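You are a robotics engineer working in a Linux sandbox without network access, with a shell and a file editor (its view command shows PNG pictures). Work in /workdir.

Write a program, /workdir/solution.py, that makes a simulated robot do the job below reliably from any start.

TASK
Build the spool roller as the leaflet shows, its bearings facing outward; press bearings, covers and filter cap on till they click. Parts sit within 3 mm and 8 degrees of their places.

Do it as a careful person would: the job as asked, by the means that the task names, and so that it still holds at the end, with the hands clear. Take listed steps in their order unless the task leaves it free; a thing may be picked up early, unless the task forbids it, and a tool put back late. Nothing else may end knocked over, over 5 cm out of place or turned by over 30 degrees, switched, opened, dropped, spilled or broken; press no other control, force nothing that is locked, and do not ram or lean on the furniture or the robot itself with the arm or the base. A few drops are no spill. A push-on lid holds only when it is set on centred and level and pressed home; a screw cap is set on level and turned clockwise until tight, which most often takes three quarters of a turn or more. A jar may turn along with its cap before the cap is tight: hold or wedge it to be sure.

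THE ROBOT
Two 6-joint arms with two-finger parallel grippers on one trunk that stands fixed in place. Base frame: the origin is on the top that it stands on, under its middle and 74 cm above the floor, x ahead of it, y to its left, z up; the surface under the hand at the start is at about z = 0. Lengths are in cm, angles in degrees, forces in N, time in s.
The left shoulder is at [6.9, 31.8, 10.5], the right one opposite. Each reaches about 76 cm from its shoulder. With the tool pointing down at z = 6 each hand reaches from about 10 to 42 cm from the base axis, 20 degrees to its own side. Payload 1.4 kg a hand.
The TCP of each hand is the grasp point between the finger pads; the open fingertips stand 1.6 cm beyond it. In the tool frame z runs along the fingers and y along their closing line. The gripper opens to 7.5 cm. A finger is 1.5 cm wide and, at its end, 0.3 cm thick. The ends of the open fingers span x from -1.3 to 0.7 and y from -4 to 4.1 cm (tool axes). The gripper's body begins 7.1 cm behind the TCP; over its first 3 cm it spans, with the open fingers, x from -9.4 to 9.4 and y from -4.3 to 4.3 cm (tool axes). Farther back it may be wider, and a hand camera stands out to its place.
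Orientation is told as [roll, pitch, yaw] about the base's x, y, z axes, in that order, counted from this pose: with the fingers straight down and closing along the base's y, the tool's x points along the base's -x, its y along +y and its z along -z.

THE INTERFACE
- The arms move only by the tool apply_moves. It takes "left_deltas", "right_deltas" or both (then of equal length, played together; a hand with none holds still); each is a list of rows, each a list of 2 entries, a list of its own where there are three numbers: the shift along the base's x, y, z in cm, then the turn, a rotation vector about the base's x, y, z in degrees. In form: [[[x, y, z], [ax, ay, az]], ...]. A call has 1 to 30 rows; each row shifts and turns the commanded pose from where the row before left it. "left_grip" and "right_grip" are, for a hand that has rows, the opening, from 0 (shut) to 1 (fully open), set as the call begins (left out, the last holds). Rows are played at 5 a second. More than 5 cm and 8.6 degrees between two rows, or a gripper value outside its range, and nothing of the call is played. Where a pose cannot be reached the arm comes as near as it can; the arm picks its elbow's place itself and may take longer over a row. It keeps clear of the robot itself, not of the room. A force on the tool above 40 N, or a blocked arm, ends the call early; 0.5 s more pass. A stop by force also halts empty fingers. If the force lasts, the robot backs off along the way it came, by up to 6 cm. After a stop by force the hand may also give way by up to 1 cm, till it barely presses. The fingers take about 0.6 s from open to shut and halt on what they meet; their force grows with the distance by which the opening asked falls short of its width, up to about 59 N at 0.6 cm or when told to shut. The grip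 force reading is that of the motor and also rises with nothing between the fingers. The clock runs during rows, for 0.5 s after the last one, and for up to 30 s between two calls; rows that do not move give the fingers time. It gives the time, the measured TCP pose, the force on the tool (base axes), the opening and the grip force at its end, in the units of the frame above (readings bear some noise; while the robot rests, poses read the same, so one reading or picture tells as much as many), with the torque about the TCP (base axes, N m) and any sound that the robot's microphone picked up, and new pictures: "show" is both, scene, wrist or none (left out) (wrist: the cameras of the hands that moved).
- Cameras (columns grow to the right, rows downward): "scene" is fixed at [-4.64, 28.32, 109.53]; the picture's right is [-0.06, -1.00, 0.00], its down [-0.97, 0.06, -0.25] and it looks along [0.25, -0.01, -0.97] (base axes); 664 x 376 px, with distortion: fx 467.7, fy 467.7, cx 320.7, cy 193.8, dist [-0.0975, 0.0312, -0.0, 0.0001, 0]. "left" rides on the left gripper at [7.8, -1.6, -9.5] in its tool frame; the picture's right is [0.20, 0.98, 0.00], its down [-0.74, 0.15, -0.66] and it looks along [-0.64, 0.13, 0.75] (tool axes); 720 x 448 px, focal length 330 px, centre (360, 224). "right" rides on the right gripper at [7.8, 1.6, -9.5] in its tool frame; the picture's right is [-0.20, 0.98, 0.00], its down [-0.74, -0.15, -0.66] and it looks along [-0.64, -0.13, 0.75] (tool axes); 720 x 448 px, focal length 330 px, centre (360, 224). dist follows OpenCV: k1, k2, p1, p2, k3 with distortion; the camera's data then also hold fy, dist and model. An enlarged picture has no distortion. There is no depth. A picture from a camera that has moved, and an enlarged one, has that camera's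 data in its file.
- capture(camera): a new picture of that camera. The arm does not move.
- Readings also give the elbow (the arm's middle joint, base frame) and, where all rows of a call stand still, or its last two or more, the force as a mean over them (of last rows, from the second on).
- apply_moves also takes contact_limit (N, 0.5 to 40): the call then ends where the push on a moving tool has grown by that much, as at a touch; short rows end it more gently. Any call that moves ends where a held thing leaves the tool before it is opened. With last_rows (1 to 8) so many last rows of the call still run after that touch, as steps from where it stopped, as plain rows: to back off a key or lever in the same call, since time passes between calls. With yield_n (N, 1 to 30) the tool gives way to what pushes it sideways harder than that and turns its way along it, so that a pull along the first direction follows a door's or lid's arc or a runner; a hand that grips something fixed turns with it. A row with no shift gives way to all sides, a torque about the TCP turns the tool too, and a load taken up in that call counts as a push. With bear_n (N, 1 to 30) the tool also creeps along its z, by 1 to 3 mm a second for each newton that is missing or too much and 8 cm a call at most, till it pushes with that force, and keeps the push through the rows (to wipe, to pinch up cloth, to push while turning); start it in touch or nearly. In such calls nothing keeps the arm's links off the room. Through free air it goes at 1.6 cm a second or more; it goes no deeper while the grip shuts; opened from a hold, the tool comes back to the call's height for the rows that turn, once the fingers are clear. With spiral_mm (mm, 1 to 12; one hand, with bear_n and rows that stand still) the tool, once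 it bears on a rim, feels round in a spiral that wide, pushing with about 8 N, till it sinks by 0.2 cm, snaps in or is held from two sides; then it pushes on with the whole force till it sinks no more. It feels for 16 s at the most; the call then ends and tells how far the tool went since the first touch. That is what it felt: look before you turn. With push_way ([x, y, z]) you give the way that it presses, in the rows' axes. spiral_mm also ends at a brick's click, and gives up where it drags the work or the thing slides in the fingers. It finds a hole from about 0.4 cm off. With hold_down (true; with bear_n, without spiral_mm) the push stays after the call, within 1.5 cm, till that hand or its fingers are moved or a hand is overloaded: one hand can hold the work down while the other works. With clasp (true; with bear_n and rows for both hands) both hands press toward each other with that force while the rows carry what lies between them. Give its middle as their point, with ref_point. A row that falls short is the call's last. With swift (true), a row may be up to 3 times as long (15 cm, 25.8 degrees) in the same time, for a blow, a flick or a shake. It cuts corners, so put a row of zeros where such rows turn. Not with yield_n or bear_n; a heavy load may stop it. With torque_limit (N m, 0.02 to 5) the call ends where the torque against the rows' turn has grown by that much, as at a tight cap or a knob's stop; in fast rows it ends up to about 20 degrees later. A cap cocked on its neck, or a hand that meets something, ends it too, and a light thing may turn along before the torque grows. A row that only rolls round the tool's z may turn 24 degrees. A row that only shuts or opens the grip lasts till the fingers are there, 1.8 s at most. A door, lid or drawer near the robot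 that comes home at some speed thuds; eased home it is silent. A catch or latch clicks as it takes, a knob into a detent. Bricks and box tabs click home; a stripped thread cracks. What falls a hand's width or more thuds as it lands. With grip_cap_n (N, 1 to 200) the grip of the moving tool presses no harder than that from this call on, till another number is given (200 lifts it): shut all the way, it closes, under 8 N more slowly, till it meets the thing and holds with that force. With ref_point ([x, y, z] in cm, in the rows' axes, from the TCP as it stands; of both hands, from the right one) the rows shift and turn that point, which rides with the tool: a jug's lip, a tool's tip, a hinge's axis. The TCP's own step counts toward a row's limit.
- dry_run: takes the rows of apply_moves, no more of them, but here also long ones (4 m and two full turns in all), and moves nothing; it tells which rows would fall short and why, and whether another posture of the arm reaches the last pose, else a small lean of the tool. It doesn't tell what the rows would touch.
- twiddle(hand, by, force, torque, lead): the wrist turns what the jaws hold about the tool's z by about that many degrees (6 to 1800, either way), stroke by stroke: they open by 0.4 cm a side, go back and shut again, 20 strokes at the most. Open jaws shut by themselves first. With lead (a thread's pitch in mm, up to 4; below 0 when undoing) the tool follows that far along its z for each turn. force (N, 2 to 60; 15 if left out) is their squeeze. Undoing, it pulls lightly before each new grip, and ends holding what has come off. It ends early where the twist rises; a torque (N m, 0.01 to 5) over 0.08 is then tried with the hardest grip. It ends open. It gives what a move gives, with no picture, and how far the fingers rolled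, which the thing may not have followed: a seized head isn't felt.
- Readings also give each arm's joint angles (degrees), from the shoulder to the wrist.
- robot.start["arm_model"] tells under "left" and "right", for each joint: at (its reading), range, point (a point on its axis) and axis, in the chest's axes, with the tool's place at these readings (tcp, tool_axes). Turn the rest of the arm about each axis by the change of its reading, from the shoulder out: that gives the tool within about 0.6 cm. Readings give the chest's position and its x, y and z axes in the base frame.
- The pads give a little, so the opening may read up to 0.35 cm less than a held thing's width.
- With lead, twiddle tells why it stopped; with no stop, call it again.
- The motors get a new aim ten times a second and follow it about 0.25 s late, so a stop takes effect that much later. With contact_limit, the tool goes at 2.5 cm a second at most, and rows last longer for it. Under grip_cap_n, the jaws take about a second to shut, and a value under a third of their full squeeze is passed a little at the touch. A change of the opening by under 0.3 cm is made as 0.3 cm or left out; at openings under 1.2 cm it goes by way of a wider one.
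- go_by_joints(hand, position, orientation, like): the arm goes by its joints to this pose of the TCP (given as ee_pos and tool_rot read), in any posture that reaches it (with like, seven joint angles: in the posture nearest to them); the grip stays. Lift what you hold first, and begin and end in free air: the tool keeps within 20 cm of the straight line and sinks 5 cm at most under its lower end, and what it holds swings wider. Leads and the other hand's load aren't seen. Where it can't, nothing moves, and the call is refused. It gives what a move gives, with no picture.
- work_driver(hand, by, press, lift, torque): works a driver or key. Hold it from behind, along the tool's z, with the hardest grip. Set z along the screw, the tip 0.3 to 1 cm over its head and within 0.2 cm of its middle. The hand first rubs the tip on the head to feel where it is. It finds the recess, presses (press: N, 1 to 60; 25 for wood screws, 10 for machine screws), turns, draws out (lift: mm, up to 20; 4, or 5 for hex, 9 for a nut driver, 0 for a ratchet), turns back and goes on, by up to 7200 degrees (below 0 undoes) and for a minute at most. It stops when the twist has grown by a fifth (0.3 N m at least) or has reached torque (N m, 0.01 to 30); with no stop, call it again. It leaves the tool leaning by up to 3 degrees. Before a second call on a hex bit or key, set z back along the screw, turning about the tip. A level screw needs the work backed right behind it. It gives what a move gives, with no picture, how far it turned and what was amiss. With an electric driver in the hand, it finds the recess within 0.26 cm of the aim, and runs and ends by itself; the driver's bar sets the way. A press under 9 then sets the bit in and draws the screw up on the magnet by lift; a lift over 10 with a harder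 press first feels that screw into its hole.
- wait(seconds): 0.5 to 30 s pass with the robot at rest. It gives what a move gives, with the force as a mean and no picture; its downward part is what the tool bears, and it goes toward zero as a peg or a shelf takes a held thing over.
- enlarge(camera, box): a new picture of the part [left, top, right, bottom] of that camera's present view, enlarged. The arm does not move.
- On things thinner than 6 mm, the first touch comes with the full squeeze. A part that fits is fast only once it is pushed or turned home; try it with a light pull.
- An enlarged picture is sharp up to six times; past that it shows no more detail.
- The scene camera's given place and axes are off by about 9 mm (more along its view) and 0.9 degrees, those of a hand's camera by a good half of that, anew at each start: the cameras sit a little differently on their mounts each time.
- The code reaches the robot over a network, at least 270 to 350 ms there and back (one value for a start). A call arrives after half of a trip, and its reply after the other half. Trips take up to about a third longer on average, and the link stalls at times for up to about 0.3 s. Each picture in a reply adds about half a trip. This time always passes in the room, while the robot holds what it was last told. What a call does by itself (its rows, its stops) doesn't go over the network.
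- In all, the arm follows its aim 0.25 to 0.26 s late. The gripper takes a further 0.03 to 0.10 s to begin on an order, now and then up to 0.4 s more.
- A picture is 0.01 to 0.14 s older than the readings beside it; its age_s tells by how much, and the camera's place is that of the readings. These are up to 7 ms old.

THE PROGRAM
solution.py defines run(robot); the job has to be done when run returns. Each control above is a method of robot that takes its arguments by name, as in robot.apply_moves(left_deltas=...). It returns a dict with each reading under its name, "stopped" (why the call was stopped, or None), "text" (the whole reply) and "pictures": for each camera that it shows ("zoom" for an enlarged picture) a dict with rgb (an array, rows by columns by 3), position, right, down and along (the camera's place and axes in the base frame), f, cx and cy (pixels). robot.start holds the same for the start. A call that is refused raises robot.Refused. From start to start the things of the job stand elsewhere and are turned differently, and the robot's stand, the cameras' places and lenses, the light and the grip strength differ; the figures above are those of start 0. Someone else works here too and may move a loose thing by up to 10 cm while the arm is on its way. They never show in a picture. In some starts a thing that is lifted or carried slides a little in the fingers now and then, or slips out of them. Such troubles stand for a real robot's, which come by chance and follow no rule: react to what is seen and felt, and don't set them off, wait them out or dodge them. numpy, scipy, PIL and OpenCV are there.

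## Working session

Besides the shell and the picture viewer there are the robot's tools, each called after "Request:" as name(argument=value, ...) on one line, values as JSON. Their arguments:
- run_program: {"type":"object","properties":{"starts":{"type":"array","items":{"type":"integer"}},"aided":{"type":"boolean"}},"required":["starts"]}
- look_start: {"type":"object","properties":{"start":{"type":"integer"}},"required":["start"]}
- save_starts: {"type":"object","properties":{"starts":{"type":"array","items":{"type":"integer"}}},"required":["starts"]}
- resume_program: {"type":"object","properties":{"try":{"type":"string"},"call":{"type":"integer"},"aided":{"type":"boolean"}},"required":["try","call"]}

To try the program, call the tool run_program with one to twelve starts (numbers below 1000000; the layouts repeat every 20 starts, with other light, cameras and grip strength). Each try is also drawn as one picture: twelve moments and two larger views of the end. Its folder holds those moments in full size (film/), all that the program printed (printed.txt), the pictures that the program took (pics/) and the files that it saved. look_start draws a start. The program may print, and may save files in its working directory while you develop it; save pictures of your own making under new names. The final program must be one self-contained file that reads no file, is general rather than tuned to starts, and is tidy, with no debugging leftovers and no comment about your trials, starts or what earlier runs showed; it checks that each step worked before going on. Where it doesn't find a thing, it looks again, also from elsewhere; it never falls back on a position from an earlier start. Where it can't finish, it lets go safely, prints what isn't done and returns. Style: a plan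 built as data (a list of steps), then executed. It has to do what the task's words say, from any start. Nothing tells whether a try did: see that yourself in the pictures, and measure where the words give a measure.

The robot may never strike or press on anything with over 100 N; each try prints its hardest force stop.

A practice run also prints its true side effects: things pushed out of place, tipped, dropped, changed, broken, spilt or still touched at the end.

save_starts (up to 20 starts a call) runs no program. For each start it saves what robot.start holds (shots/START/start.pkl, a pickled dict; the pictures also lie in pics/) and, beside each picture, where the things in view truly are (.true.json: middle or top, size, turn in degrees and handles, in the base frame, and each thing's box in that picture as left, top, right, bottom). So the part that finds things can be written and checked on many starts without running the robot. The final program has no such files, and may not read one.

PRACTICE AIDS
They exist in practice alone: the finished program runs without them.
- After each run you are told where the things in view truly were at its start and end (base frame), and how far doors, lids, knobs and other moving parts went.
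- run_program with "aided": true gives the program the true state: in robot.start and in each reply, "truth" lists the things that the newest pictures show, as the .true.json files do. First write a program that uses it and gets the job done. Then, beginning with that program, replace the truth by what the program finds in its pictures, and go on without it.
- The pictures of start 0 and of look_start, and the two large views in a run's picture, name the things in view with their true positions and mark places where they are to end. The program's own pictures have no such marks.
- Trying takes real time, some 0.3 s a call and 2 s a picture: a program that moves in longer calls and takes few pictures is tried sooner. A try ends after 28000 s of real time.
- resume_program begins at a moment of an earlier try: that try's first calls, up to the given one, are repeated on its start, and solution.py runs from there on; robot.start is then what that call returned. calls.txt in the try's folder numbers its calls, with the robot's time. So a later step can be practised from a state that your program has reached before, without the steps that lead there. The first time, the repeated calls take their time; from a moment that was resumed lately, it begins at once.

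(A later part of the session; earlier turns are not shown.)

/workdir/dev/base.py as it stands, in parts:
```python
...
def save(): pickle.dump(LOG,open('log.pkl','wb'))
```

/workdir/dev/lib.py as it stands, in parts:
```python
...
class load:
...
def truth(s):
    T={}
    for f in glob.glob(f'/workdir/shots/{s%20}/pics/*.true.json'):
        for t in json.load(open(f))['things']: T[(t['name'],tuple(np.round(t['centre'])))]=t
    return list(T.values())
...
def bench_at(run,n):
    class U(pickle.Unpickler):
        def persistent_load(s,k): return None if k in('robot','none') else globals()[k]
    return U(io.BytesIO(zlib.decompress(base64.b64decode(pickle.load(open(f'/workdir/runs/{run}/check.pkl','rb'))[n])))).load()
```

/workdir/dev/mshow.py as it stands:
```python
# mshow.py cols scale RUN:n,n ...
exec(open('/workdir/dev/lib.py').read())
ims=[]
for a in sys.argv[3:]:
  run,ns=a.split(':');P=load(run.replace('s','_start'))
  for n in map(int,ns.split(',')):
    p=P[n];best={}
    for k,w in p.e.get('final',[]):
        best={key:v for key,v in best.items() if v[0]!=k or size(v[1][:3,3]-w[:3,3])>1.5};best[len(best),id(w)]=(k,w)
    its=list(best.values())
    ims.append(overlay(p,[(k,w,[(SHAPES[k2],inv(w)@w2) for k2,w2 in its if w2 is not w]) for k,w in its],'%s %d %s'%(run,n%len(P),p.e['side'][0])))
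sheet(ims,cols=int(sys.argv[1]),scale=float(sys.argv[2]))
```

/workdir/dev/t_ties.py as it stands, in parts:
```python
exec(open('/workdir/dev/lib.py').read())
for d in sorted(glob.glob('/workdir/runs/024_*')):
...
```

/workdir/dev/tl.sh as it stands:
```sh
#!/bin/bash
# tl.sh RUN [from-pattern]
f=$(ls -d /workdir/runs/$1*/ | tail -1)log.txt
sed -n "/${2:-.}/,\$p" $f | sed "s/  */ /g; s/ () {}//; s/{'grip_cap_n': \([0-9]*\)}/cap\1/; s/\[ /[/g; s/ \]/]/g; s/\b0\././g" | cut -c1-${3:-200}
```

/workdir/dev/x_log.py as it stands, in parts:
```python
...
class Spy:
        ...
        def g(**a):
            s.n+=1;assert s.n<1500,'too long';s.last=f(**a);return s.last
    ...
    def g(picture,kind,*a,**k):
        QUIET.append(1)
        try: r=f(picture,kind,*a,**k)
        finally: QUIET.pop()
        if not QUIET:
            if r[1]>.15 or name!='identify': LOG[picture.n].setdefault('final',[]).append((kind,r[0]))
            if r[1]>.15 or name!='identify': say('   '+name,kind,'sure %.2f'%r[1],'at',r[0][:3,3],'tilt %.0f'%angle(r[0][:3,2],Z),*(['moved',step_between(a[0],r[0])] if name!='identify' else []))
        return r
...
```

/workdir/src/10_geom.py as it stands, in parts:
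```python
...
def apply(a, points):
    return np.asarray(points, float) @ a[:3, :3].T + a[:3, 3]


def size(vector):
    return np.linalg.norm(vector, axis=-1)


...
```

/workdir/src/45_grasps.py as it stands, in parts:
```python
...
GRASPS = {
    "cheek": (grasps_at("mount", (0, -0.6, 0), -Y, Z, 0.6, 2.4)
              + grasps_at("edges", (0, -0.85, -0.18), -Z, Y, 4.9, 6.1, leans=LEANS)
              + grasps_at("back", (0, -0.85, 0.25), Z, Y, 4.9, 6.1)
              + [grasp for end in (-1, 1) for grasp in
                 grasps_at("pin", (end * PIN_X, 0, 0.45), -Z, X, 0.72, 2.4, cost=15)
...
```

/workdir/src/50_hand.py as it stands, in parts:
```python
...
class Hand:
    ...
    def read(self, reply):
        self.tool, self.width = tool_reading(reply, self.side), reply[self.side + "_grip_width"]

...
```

```bash
cd /workdir && dev/tl.sh 024_start32 "in hand far cover" 150 | grep -vE "^ fit bas" | head -75
```

```text
===== CHECKPOINT 599 in hand far cover
 #600 t1062 l 21 (None,) {} [34.97 23.21 8.65] err [-.01 -.19 .17] F [-.7 . -.9] w 1.22 30.5 
 pic 233 left f 330
OFF [-.55 3.53 1.97] [-1.58 -1.25 -.33] true-est [-.07 .05 -.19]
 pic 234 left f 441
 locate cover sure .50 at [34.63 23.24 7.6] tilt 87 moved [. -. -. . -.36 -.07]
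 locate cover sure .50 at [34.63 23.24 7.6] tilt 87 moved [. -. -. -.09 -.35 -.06]
 locate cover sure .50 at [34.63 23.24 7.6] tilt 87 moved [. -. -. -.09 -.35 -.06]
 locate cover sure .50 at [34.63 23.24 7.6] tilt 87 moved [. -.01 -.02 -15.04 -.23 -.76]
 locate cover sure .50 at [34.63 23.24 7.61] tilt 87 moved [. . .01 14.89 -.49 .65]
 locate cover sure .50 at [34.63 23.24 7.6] tilt 87 moved [. -.01 -.04 -35.02 -.07 -1.7]
 locate cover sure .50 at [34.63 23.24 7.61] tilt 87 moved [. .02 .03 34.84 -.62 1.58]
HELD left slip [-.1 -.03 -.12 .07 .11 .18]
 #603 t1066 l 3 [34.66 23.73 6.98] err [-.13 -.02 -.13] F [.6 .3 .5] w 1.22 30.4 
 #604 t1068 l 4 [34.7 23.73 5.13] err [-.09 -.02 .02] F [.6 .5 .8] w 1.22 30.5 
 pic 235 left f 330
OFF [-.02 . 1.76] [-.42 1.19 .26] true-est [-.24 .12 -.1]
FEEL
 #606 t1072 l 2 [33.75 23.77 4.77] err [-.11 .02 -.34] F [2.2 -.1 -.3] w 1.22 30.1 
 #607 t1073 l 2 [33.78 23.86 5.04] err [-.2 .13 -.41] F [.3 .2 -.5] w 1.22 30.1 
 #608 t1074 l 2 [33.77 23.78 5.04] err [-.29 .15 -.47] F [.6 -.2 .2] w 1.22 30.9 
 #609 t1076 l 2 [33.86 23.72 5.16] err [-.3 .12 -.42] F [-.2 1.3 .2] w 1.22 30.1 
 pic 236 left f 330
OFF [.11 -.09 .89] [.35 -.52 -.31] true-est [-.12 .1 -.07]
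 #611 t1080 l 2 [33.95 23.6 5.35] err [-.27 .11 -.32] F [2.5 .3 -.7] w 1.22 30.5 
 #612 t1081 l 2 [34.04 23.62 5.36] err [-.15 .11 -.2] F [. .6 -1.] w 1.22 30.5 
 #613 t1082 l 2 [33.96 23.61 5.24] err [-.11 .11 -.2] F [.5 .3 .9] w 1.22 30.3 
 pic 237 left f 330
OFF [-.04 .06 1.] [-.11 -.31 .07] true-est [-.11 .15 -.12]
 #615 t1088 l 8 [33.34 23.6 5.19] err [.66 .09 -.21] F [3. .2 .8] w 1.22 30.4 
 pic 238 left f 330
OFF [-.06 .28 .31] [-2.77 -2.39 -.06] true-est [-.13 .2 -.31]
===== CHECKPOINT 616 is in far cover
 #617 t1092 l 2 [33.42 23.63 5.05] err [.08 .12 -.35] F [-.7 .8 -.4] w 1.22 30.3 
 #618 t1093 l 2 (1.72,) cap200 [33.28 23.63 5.06] err [-.06 .12 -.34] F [-1.8 -.1 -.3] w 1.72 .1 
 #619 t1096 l 7 [32.93 23.59 9.45] err [-.28 .08 -.45] F [-.1 -.6 -.6] w 1.72 .0 
===== CHECKPOINT 619 press far cover
 #620 t1102 l 29 (4.7,) {} [32.27 23.79 9.8] err [-.23 .09 -.31] F [-.5 -.2 -.9] w 4.72 .1 
 pic 239 left f 330
 #622 t1108 l 2 (4.7,) {} [32.59 23.57 8.42] err [-.03 .15 .04] F [-1.7 -.3 -.8] w 4.72 .1 
 pic 240 left f 330
 #624 t1114 l 5 [32.64 23.44 5.24] err [-.03 -.07 -.09] F [-.5 -.4 .5] w 4.72 .1 
 #625 t1115 l 2 (0,) cap200 [31.52 23.55 5.11] err [-1.15 .04 -.22] F [-1.3 -.1 1.6] w .5 56.0 
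 #626 t1117 l 2 (4.1,) cap200 [32.35 23.34 5.08] err [-.32 -.17 -.25] F [.7 -.4 .1] w 4.09 .0 
 #627 t1119 l 8 [32.53 23.35 9.64] err [-.09 -.27 -.69] F [-.2 -.7 -.8] w 4.09 .0 
SETBACK the far cover has fallen off
===== CHECKPOINT 627 begin far cover
 #628 t1123 l 13 (1.5,) {} [32.75 23.49 10.63] err [-.08 -.04 -.37] F [-1.3 . -1.1] w 1.49 .2 
 pic 241 left f 330
 identify cover sure .79 at [35.32 22.98 1.07] tilt 171
 identify cup sure .18 at [51.24 21.28 2.32] tilt 53
 identify cup sure .55 at [53.67 8.37 1.34] tilt 77
 pic 242 left f 1011
 identify cover sure .45 at [35.94 23.08 .27] tilt 15
 locate cover sure .51 at [35.51 22.85 1.06] tilt 161 moved [.19 -.13 -.01 5.48 9.31 3.74]
SETBACK the cover cannot be got at
===== CHECKPOINT 630 begin far cover
 #631 t1128 l 2 (1.5,) {} [35.33 22.74 10.97] err [-.18 -.11 -.03] F [-.9 -.2 -.8] w 1.49 .0 
 pic 243 left f 330
 identify cover sure .81 at [35.23 22.9 .96] tilt 6
 identify cup sure .20 at [50.86 20.98 2.57] tilt 57
 pic 244 left f 945
 identify cover sure .56 at [35.22 22.93 1.02] tilt 6
 locate cover sure .55 at [35.22 22.93 1.02] tilt 6 moved [-.02 .03 .06 -.95 -.14 -.46]
ROUTE cover [('l', 7, 'rib'), ('r', 32, 'end'), ('l', 2, 'mount')] cpu 4
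TAKE left cover rib [35.22 22.93 1.02]
 #634 t1139 l 19 (2.4,) {} [35.91 20.8 7.45] err [.07 -.25 -.01] F [-1.7 -1.1 1.1] w 2.39 .1 
 pic 245 left f 486
 follow cover sure .77 at [35.11 23.03 1.16] tilt 7 moved [-.11 .1 .14 -.15 .7 .23]
 #636 t1142 l 4 [35.57 21.19 5.47] err [.02 .05 .16] F [.1 -.4 .6] w 2.39 .0 
 pic 246 left f 550
 follow cover sure .01 at [35.48 23.15 1.09] tilt 6 moved [.37 .12 -.07 -.07 -1.1 .85]
SETBACK the cover is not where it was
 #638 t1144 l 4 [35.69 21.22 7.23] err [-.12 .05 -.37] F [-1. -.6 -.8] w 2.39 .0 
===== CHECKPOINT 638 begin far cover
```

```bash
cd /workdir && python3 dev/mshow.py 2 1 024s32:237,238,239,241,245,246
```

```text
(no output)
```

View /tmp/a.png

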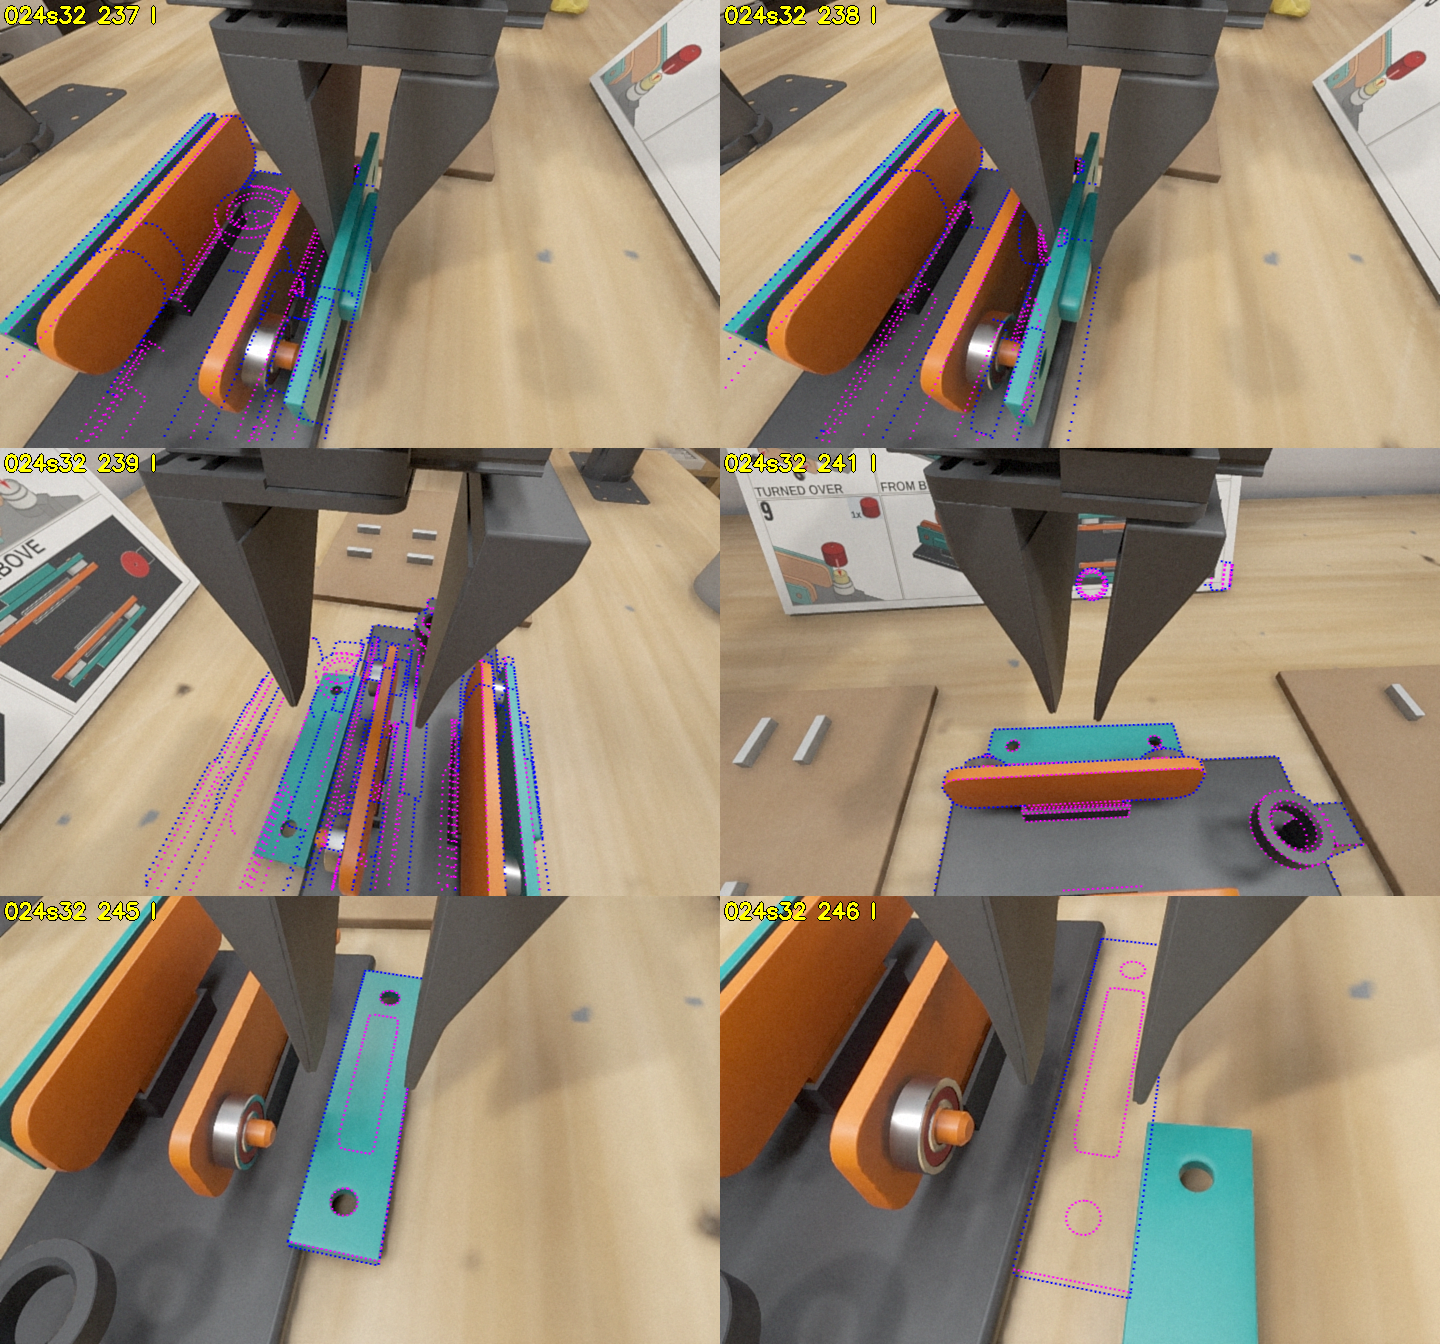

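```bash
cd /workdir && dev/tl.sh 024_start32 "pic 235 " 150 | grep -E "^ (pic|fit)|OFF" | head -24; for r in runs/024_* runs/020_*; do echo -n "$r: "; grep -B1 "is in .* cover" $r/log.txt | grep OFF | sed 's/  */ /g; s/\b0\././g' | tr '\n' '|'; echo; done
```

```text
 pic 235 left f 330
 fit bas+che+che+bea+bea+cov+bea+bea match .74 at [28.83 21.07 -.2] moved [-.18 .03 -.03 -.04 -.9 -.28]
 fit bas+che+che+bea+bea+cov+bea+bea match .76 at [28.86 21.11 -.15] moved [-.01 .07 -.01 -.25 -1.85 -.63]
 fit bas+che+che+bea+bea+cov+bea+bea match .60 at [28.85 18.92 -.17] moved [-.11 1. -.16 -1.44 -1.37 .93]
 fit bas+che+che+bea+bea+cov+bea+bea match .34 at [29.24 17.37 .45] moved [-1.08 .56 .45 -5.06 8.84 -1.06]
 fit bas+che+che+bea+bea+cov+bea+bea match .60 at [28.95 18.38 -.05] moved [-1.36 1.57 -.05 -1.3 -2.37 -.25]
OFF [-.02 . 1.76] [-.42 1.19 .26] true-est [-.24 .12 -.1]
 pic 236 left f 330
 fit bas+che+che+bea+bea+cov+bea+bea match .71 at [28.91 20.9 -.05] moved [.08 -.17 .14 -.27 .41 .17]
 fit bas+che+che+bea+bea+cov+bea+bea match .72 at [28.91 20.97 -.06] moved [.15 .02 .23 -.78 .74 .79]
 fit bas+che+che+bea+bea+cov+bea+bea match .65 at [28.91 18.96 -.03] moved [-. 1.01 .03 -.09 .58 .19]
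 fit bas+che+che+bea+bea+cov+bea+bea match .36 at [28.84 17.63 -.1] moved [-.04 1.53 -.1 -2.33 2.42 -.41]
 fit bas+che+che+bea+bea+cov+bea+bea match .62 at [28.87 15.98 -.07] moved [-.01 -.12 -.07 1.1 -2.21 -1.09]
OFF [.11 -.09 .89] [.35 -.52 -.31] true-est [-.12 .1 -.07]
 pic 237 left f 330
 fit bas+che+che+bea+bea+cov+bea+bea match .71 at [28.91 20.93 -.11] moved [. .03 -.06 .05 .19 .12]
 fit bas+che+che+bea+bea+cov+bea+bea match .71 at [28.92 20.92 -.11] moved [-.04 .02 -.06 .05 .19 .13]
 fit bas+che+che+bea+bea+cov+bea+bea match .74 at [28.88 21.01 -.13] moved [2.48 -.06 2.24 -.12 -1.28 -.45]
 fit bas+che+che+bea+bea+cov+bea+bea match .33 at [29.09 17.45 .15] moved [.29 2.84 .15 -2.92 2.37 -.12]
 fit bas+che+che+bea+bea+cov+bea+bea match .55 at [28.9 13.53 -.07] moved [.09 -1.08 -.07 .44 -2.53 -.4]
OFF [-.04 .06 1.] [-.11 -.31 .07] true-est [-.11 .15 -.12]
 pic 238 left f 330
 fit bas+che+che+bea+bea+cov+bea+bea match .71 at [28.73 21.06 -.17] moved [-.18 .13 -.05 -.02 .89 .07]
 fit bas+che+che+bea+bea+cov+bea+bea match .74 at [28.78 21. -.11] moved [.05 .07 -.02 .34 -1.97 -.48]
runs/024_start21: OFF [ .01 -.21 .18] [-.75 .27 . ] true-est [ .1 -.06 .05]|OFF [-.21 -.49 .21] [-2.42 -.48 -.29] true-est [-.07 .07 .16]|
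runs/024_start24: OFF [-.01 -.19 .16] [.57 .33 .2 ] true-est [.11 .02 .1 ]|OFF [-.03 -.04 .16] [-.24 -1.07 .18] true-est [-.01 .03 -.03]|
runs/024_start27: OFF [ . -.17 .17] [.28 .41 .08] true-est [ .13 -.03 .07]|OFF [-.06 .1 .19] [ 1.45 -.32 -.2 ] true-est [-.07 .11 .06]|
runs/024_start32: OFF [ .02 -.17 .15] [ .81 1.7 -.1 ] true-est [ .01 .07 -.01]|OFF [-.06 .28 .31] [-2.77 -2.39 -.06] true-est [-.13 .2 -.31]|
runs/024_start35: OFF [ .05 -.22 .16] [-.04 -.66 .26] true-est [-.05 -.07 .04]|OFF [-.03 -.14 .23] [-.21 -.99 .33] true-est [-.12 .08 .16]|
runs/024_start36: OFF [-.01 -.15 .16] [-1.18 .53 -.21] true-est [.03 .05 .05]|OFF [-.27 -.08 .16] [-3.1 -.03 -.17] true-est [-.25 .39 .55]|
runs/024_start39: OFF [ .04 -.29 .13] [-.11 -.16 -.12] true-est [-.02 .07 . ]|OFF [-.07 -.31 .16] [ 1.75 -.68 -.17] true-est [ .02 -.15 -.05]|
runs/020_start0: OFF [ .12 -.24 .16] [ .65 .78 -.23] true-est [ .01 -.01 -.01]|
runs/020_start3: OFF [-.06 -.29 .18] [-.82 .35 -.31] true-est [ .05 -.03 .12]|
runs/020_start5: OFF [ .03 -.07 .15] [-.39 .48 -.47] true-est [.03 .02 .03]|
```

```bash
cd /workdir && cat > dev/t_side.py <<'E'
exec(open('/workdir/dev/lib.py').read())
import re
R={}
for d in sorted(glob.glob('/workdir/runs/02[34]_*')):
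    run=d.split('/')[-1];txt=open(d+'/log.txt').read()
    for m in re.finditer(r'===== CHECKPOINT (\d+) in hand ([a-z ]+)\n(.*?)===== CHECKPOINT (\d+) (\w+)',txt,re.S):
        try: b=bench_at(run,int(m[1]))
        except Exception as e: continue
        h=b.hands['left'];g=GRASPS[h.load.kind][h.grasp]
        cam=apply(g.tool,(7.8,-1.6,-9.5))
        ms=[max(map(float,re.findall(r'fit bas\S* match (\S+)',p))) for p in m[3].split('  pic') if 'fit bas' in p]
        te=[np.array(x.split(),float) for x in re.findall(r'true-est \[(.*?)\]',m[3])]
        if not ms or not te: continue
        R.setdefault((m[2],'inner' if cam[2]<0 else 'outer') if h.load.kind in('cover','bearing','cheek') else (m[2],''),[]).append('%s:%.2f/%d%s/%.2f'%(run[2]+run[-2:],np.mean(ms),int(m[4])-int(m[1]),'' if m[5]=='is' else '!',size(np.mean(te,0))))
for k in sorted(R): print(k,' '.join(R[k]).replace('0.','.'))
E
python3 dev/t_side.py
```

```text
('far cheek', 'inner') 321:.93/13/.17 324:.90/11/.19 328:.94/13/.08 332:.94/11/.17 336:.90/10/.10 421:.93/14/.05 424:.91/13/.05 427:.88/18/.05 435:.91/13/.06 436:.90/14/.08 439:.90/11/.30
('far cheek', 'outer') 335:.87/15/.16 432:.86/15/.04
('far cover', 'inner') 336:.87/26/.04 421:.87/28/.16 424:.85/12/.06 427:.84/13/.16 436:.86/78!/.69 436:.87/62!/.64 436:.87/70!/.64 436:.88/89!/.61 436:.88/69!/.62 436:.86/18/.66 439:.81/19/.24
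('far cover', 'outer') 328:.81/15/.10 335:.80/11/.15 432:.75/17/.24 435:.79/11/.23
('felt plug', '') 328:.87/12/.24 421:.83/14/.32 424:.87/12/.02 427:.87/3!/.13 427:.89/15/.04 435:.86/11/.21 439:.79/10/.10
('filter cap', '') 328:.87/12/.07 421:.79/18/.14 424:.86/45/.07 427:.87/18/.11 435:.85/10/.09 439:.77/12/.13
('filter cup', '') 328:.82/12/.07 421:.82/11/.16 424:.81/13/.03 427:.80/13/.09 435:.81/11/.12 439:.79/13/.14
('first far bearing', 'inner') 328:.92/15/.08 332:.90/20/.05 335:.94/16/.07 336:.91/13/.05 421:.90/20/.06 427:.88/11/.05 435:.93/26/.04 436:.93/11/.07 439:.89/13/.11
('first far bearing', 'outer') 424:.93/24/.03 432:.91/16/.06
('first near bearing', 'inner') 321:.92/13/.07 324:.94/12/.06 328:.94/13/.05 335:.93/17/.10 336:.94/13/.06 421:.92/14/.06 424:.93/15/.08 427:.93/19/.07 435:.95/17/.02 436:.94/13/.09 439:.91/13/.09
('first near bearing', 'outer') 332:.93/11/.03 432:.93/17/.03
('near cheek', 'inner') 335:.95/13/.10 435:.95/13/.08
('near cheek', 'outer') 321:.89/10/.27 324:.95/13/.12 328:.94/14/.21 332:.94/24/.10 336:.95/11/.10 421:.89/13/.19 424:.94/13/.06 427:.94/12/.09 432:.94/13/.23 436:.96/13/.09 439:.88/11/.25
('near cover', 'inner') 335:.89/22/.06 336:.87/15/.12 436:.87/11/.05 439:.81/14/.10
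('near cover', 'outer') 321:.79/9!/6.02 321:.72/9!/12.51 321:.72/8!/11.89 321:.72/17!/1.83 321:.73/15/1.35 324:.82/14!/3.37 324:.76/9!/9.50 324:.73/13/11.34 328:.80/45/.09 332:.79/14/.08 421:.78/13/.15 424:.83/16/.10 427:.82/17/.15 432:.78/19/.09 435:.80/17/.17
('second far bearing', 'inner') 421:.87/21/.18 424:.90/15/.07 427:.91/15/.28 432:.89/18/.08 436:.93/15/.12
('second far bearing', 'outer') 328:.92/13/.11 335:.92/14/.09 336:.92/21/.09 435:.91/12/.25 439:.89/12/.28
('second near bearing', 'inner') 321:.86/12/.11 328:.84/16/.51 332:.88/13/.05 335:.92/18/.01 421:.86/19/.15 427:.89/13/.07 432:.86/13/.13 435:.92/13/.26 439:.88/16/.15 439:.87/14/.05
('second near bearing', 'outer') 324:.91/11/.04 336:.93/41/.18 424:.89/13/.03 436:.92/17/.06
```

```bash
cd /workdir && for r in runs/02[34]_*; do grep -B12 -E "^SETBACK.*(slipped|left the tool|does not show in)" $r/log.txt | grep -E "^ #|^SETBACK" | grep -B1 "^SETBACK" | grep -v "^--" | sed 's/  */ /g; s/err.* w /w /' | cut -c1-75 | paste - - | sed "s/^/${r:7:1}${r: -2} /" | head -4; done
```

```text
332  #276 t485 r 12 (None,) {} [ 19.11 -26.75 14.12] w 3.57 0.0 	SETBACK the bearing slipped out of the left hand
332  #675 t1219 r 29 (None,) {} [ 19.15 -26.98 13.95] w 1.85 0.0 	SETBACK the bearing slipped out of the left hand
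427  #356 t594 r 2 (0,) {'grip_cap_n': 40} [38.62 -0.89 3.58] w 1.12 34.6 	SETBACK the cover slipped out of the right hand
427  #393 t659 r 31 (None,) {} [ 18.8 -26.75 14.25] w 2.41 0.0 	SETBACK the cover slipped out of the left hand
427  #823 t1414 l 29 (None,) {} [28.49 8.48 14.19] w 1.58 6.9 	SETBACK the plug does not show in the left hand
432  #29 t56 l 2 (0,) {'grip_cap_n': 40} [24.23 41.54 3.05] w 4.81 36.7 	SETBACK stopped in row 6 (left hand): the held thing left the tool; the com
432 SETBACK the cheek does not show in the left hand	SETBACK the cheek slipped out of the left hand
432  #717 t1288 r 12 (None,) {} [ 18.91 -27.37 14.06] w 2.16 0.1 	SETBACK the cover does not show in the left hand
432 SETBACK the cover does not show in the left hand	
439  #218 t378 r 13 (None,) {} [ 19.13 -26.82 14.23] w 3.6 0.2 	SETBACK the bearing slipped out of the left hand
```

```bash
cd /workdir && dev/tl.sh 024_start32 "CHECKPOINT 638" 150 | grep -vE "^ fit bas|^ #|identify (cup|plug|cap)" | awk '/^ locate/{if(l++<1)print;next}/^ fit/{if(l++<1)print;next}{l=0;print}' | head -90 | cut -c1-110
```

```text
===== CHECKPOINT 638 begin far cover
 pic 247 left f 330
 identify cover sure .76 at [38.43 15.49 .92] tilt 178
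 pic 248 left f 330
 identify cover sure .81 at [38.44 15.22 .99] tilt 1
 pic 249 left f 984
 identify cover sure .67 at [38.42 15.22 1.05] tilt 1
 locate cover sure .67 at [38.42 15.22 1.05] tilt 1 moved [-.02 .01 .06 .12 -.36 .07]
ROUTE cover [('l', 5, 'rib'), ('r', 34, 'end'), ('l', 0, 'mount')] cpu 4
TAKE left cover rib [38.42 15.22 1.05]
 pic 250 left f 481
 follow cover sure .71 at [38.37 15.17 1.19] tilt 2 moved [-.06 -.06 .14 -.16 -.36 .09]
 pic 251 left f 547
 follow cover sure .71 at [38.32 15.24 1.15] tilt 2 moved [-.05 .07 -.04 -.27 -.2 -.03]
 pic 252 left f 552
 follow cover sure .63 at [38.28 15.38 1.14] tilt 2 moved [-.04 .14 -.02 -.14 .35 .17]
SETBACK the fingers did not close on the cover as they should
===== CHECKPOINT 656 begin far cover
 pic 253 left f 330
 identify cover sure .82 at [38.52 15.41 1.] tilt 1
 pic 254 left f 980
 identify cover sure .68 at [38.5 15.4 1.05] tilt 2
 locate cover sure .68 at [38.5 15.4 1.05] tilt 2 moved [-.02 -.01 .06 .17 -.5 .07]
ROUTE cover [('l', 17, 'edges'), ('r', 34, 'end'), ('l', 0, 'mount')] cpu 4
TAKE left cover edges [38.5 15.4 1.05]
 pic 255 left f 520
 follow cover sure .81 at [38.37 15.37 1.22] tilt 2 moved [-.14 -.03 .17 -.27 -.45 -.02]
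 pic 256 left f 613
 follow cover sure .78 at [38.28 15.28 1.19] tilt 2 moved [-.08 -.1 -.03 -.08 -.15 -.25]
 pic 257 left f 633
 follow cover sure .80 at [38.24 15.32 1.13] tilt 2 moved [-.04 .05 -.06 -.13 -.15 -.03]
 pic 258 left f 636
 locate cover sure .63 at [38.25 15.24 5.23] tilt 2 moved [.01 -. . -. .05 .24]
HELD left slip [-.08 .01 -.13 .04 -.24 -.24]
 pic 259 left f 639
 locate cover sure .47 at [16.76 2.42 6.61] tilt 16 moved [. -. . .01 -.04 .02]
HELD left slip [-.08 .02 -.14 . -.24 -.25]
TAKE right cover end [16.76 2.42 6.61]
 pic 260 right f 513
 pic 261 left f 455
 fit cov+han match .75 at [16.99 3.5 6.47] moved [.23 1.08 -.14 3.13 .38 .26]
 pic 262 right f 554
 pic 263 left f 557
 fit cov+han match .74 at [16.9 3.62 6.57] moved [-.09 .12 .11 .37 -.1 -.]
 pic 264 right f 508
 pic 265 left f 623
 fit cov+han match .77 at [16.94 3.62 6.61] moved [.04 . .04 -.14 .31 -.28]
 pic 266 right f 509
 pic 267 left f 626
 fit cov+han match .77 at [16.96 3.6 6.58] moved [.02 -.02 -.03 .68 .08 -.49]
 pic 268 right f 717
 locate cover sure .21 at [16.98 3.63 6.53] tilt 13 moved [. . .03 .34 -.24 .1]
HELD right slip [.01 .02 .04 -.28 -.86 -.32]
 pic 269 right f 715
 locate cover sure .21 at [15.75 1.92 10.19] tilt 83 moved [-.01 -. -. -.19 .31 -.19]
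HELD right slip [.01 .01 .04 -.1 -.86 .06]
TAKE left cover mount [15.75 1.92 10.19]
 pic 270 left f 342
 pic 271 right f 386
 fit cov+han match .69 at [14.96 .83 10.24] moved [-.78 -1.09 .04 .14 2.84 .41]
 pic 272 left f 356
 pic 273 right f 510
 fit cov+han match .81 at [15.26 .79 10.49] moved [.3 -.04 .25 -2.98 -2.41 .61]
 pic 274 left f 336
 pic 275 right f 710
 fit cov+han match .81 at [15.39 .8 10.55] moved [.13 . .06 -.34 -.3 .1]
 pic 276 left f 335
 pic 277 right f 704
 fit cov+han match .83 at [15.5 .9 10.58] moved [.1 .1 .03 .29 -.23 -.16]
 pic 278 left f 335
 pic 279 right f 702
 fit cov+han match .83 at [15.51 .93 10.61] moved [.01 .03 .03 .17 -.07 -.06]
 pic 280 left f 334
 pic 281 right f 706
 fit cov+han match .82 at [15.93 1.18 10.7] moved [.41 .26 .1 .52 -.61 -.31]
 pic 282 left f 435
 locate cover sure .06 at [15.66 .72 11.02] tilt 85 moved [.07 .07 .14 .15 -. -1.06]
SETBACK the cover does not show in the left hand
===== CHECKPOINT 718 begin far cover
 pic 283 left f 435
 locate cover sure .05 at [15.65 .7 10.93] tilt 84 moved [.06 .05 .05 .25 -.39 .38]
SETBACK the cover does not show in the left hand
SETDOWN left
===== CHECKPOINT 723 begin far cover
 pic 284 right f 330
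 pic 285 right f 330
 pic 286 right f 330
 pic 287 left f 330
 pic 288 left f 330
 pic 289 left f 330
```

```bash
cd /workdir
cat > dev/t_cl.py <<'E'
exec(open('/workdir/dev/lib.py').read())
import re
for run in sys.argv[1:]:
    T=[t for t in truth(int(run.split('start')[1])) if 'shirt' in t['name'] or 'shorts' in t['name']]
    print(run,[(t['name'],t['centre'],t['size'],t.get('yaw')) for t in T])
    tag=''
    for l in open(f'/workdir/runs/{run}/log.txt'):
        if l.startswith(('=====','TAKE')): tag=l.strip()
        m=re.match(r' #(\d+) t\d+ (\w) .*?\} \[(.*?)\] err',l)
        if m:
            p=np.array(m[3].split(),float)
            d=min(size(p[:2]-t['centre'][:2]) for t in T)
            if d<19: print(m[1],m[2],p,'%.0f'%d,tag[:50])
E
python3 dev/t_cl.py 024_start39 024_start21 | head -30; ls runs/024_start39 runs/024_start39/film
```

```text
runs/024_start39:
calls.txt
check.pkl
film
film.png
log.pkl
log.txt
printed.txt
solution.py

runs/024_start39/film:
00_0s.png
01_45s.png
02_100s.png
03_148s.png
04_245s.png
05_378s.png
06_592s.png
07_768s.png
08_951s.png
09_1115s.png
10_1373s.png
11_1642s.pngTraceback (most recent call last):
  File "/workdir/dev/t_cl.py", line 5, in <module>
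    print(run,[(t['name'],t['centre'],t['size'],t.get('yaw')) for t in T])
                                      ~^^^^^^^^
KeyError: 'size'
```

```bash
cd /workdir && sed -i "s/print(run,\[(t\['name'\].*/print(run,str(T)[:900])/" dev/t_cl.py && python3 dev/t_cl.py 024_start39 024_start21 2>&1| head -30; python3 - <<'E'
from PIL import Image
import numpy as np
ims=[np.array(Image.open(f'/workdir/runs/024_start39/film/{n}.png').convert('RGB').resize((640,400))) for n in ('00_0s','01_45s','02_100s','11_1642s')]
Image.fromarray(np.vstack([np.hstack(ims[:2]),np.hstack(ims[2:])])).save('/tmp/a.png')
E
```

```text
024_start39 [{'name': 'blue shorts', 'centre': [43.9, -27.2, 3.2], 'corners': [[34.5, -21.5, 1.5], [31.9, -37.1, 1.0], [56.4, -36.1, 1.7], [59.1, -20.4, 4.3]], 'top_z': 9.5, 'own_corners': [[39.9, -32.0, 0.1], [50.9, -30.1, 0.1], [52.6, -32.3, 2.6], [39.6, -36.3, 0.5]], 'lies_open': 0.19, 'neck': [52.4, -28.0, 4.5]}]
661 r [ 30.51 -14.33   6.75] 19 TAKE right cover rib [ 28.62 -12.11   0.7 ]
663 r [ 30.86 -14.     5.05] 19 TAKE right cover rib [ 28.62 -12.11   0.7 ]
024_start21 [{'name': 'blue shorts', 'centre': [43.9, -37.2, 3.2], 'corners': [[34.5, -31.5, 1.5], [31.9, -47.1, 1.0], [56.4, -46.1, 1.7], [59.1, -30.4, 4.3]], 'top_z': 9.5, 'own_corners': [[39.9, -42.0, 0.1], [50.9, -40.1, 0.1], [52.6, -42.3, 2.5], [39.6, -46.3, 0.5]], 'lies_open': 0.19, 'neck': [52.4, -38.0, 4.5]}, {'name': 'yellow t-shirt', 'centre': [42.9, 67.6, 3.5], 'corners': [[34.3, 62.5, 5.9], [42.7, 57.9, 3.1], [55.2, 69.4, 0.5], [45.9, 79.1, 0.3]], 'top_z': 10.3, 'own_corners': [[36.9, 65.2, 0.1], [42.0, 69.9, 0.1], [53.5, 66.5, 0.1], [45.4, 63.7, 0.1]], 'lies_open': 0.17, 'neck': [44.5, 65.5, 7.7], 'box': [273, 283, 436, 426]}]
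548 r [ 40.02 -18.69   5.04] 19 TAKE right cover rib [ 38.12 -19.07   0.62]
550 r [ 39.73 -18.98   4.59] 19 TAKE right cover rib [ 38.12 -19.07   0.62]
552 r [ 39.57 -19.08   4.74] 19 TAKE right cover rib [ 38.12 -19.07   0.62]
554 r [ 39.78 -19.19   2.98] 18 TAKE right cover rib [ 38.12 -19.07   0.62]
555 r [ 39.79 -19.24   2.97] 18 TAKE right cover rib [ 38.12 -19.07   0.62]
556 r [ 39.8  -19.3    2.96] 18 TAKE right cover rib [ 38.12 -19.07   0.62]
557 r [ 39.77 -19.26   2.95] 18 TAKE right cover rib [ 38.12 -19.07   0.62]
559 r [ 39.76 -19.28   2.95] 18 TAKE right cover rib [ 38.12 -19.07   0.62]
560 r [ 39.64 -19.5    6.47] 18 TAKE right cover rib [ 38.12 -19.07   0.62]
645 l [31.51 57.64 11.07] 15 ===== CHECKPOINT 634 begin filter cup
648 l [32.21 57.62  7.04] 15 TAKE left cup side [32.39 57.47  1.6 ]
650 l [32.54 57.88  5.1 ] 14 TAKE left cup side [32.39 57.47  1.6 ]
651 l [32.41 57.88  4.59] 14 TAKE left cup side [32.39 57.47  1.6 ]
653 l [32.56 58.    2.73] 14 TAKE left cup side [32.39 57.47  1.6 ]
654 l [32.39 57.68  2.26] 14 TAKE left cup side [32.39 57.47  1.6 ]
655 l [32.44 57.66  2.28] 14 TAKE left cup side [32.39 57.47  1.6 ]
656 l [32.56 57.73  2.61] 14 TAKE left cup side [32.39 57.47  1.6 ]
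658 l [32.7  57.79  2.8 ] 14 TAKE left cup side [32.39 57.47  1.6 ]
659 l [32.71 57.81  6.88] 14 TAKE left cup side [32.39 57.47  1.6 ]
722 l [42.52 50.78 10.81] 17 ===== CHECKPOINT 721 begin felt plug
725 l [43.8  51.38  6.5 ] 16 TAKE left plug side [43.93 51.08  0.85]
727 l [43.66 51.07  3.89] 17 TAKE left plug side [43.93 51.08  0.85]
729 l [43.64 50.98  1.79] 17 TAKE left plug side [43.93 51.08  0.85]
730 l [43.69 50.97  1.81] 17 TAKE left plug side [43.93 51.08  0.85]
732 l [43.8  50.92  1.81] 17 TAKE left plug side [43.93 51.08  0.85]
734 l [43.95 50.88  1.83] 17 TAKE left plug side [43.93 51.08  0.85]
```

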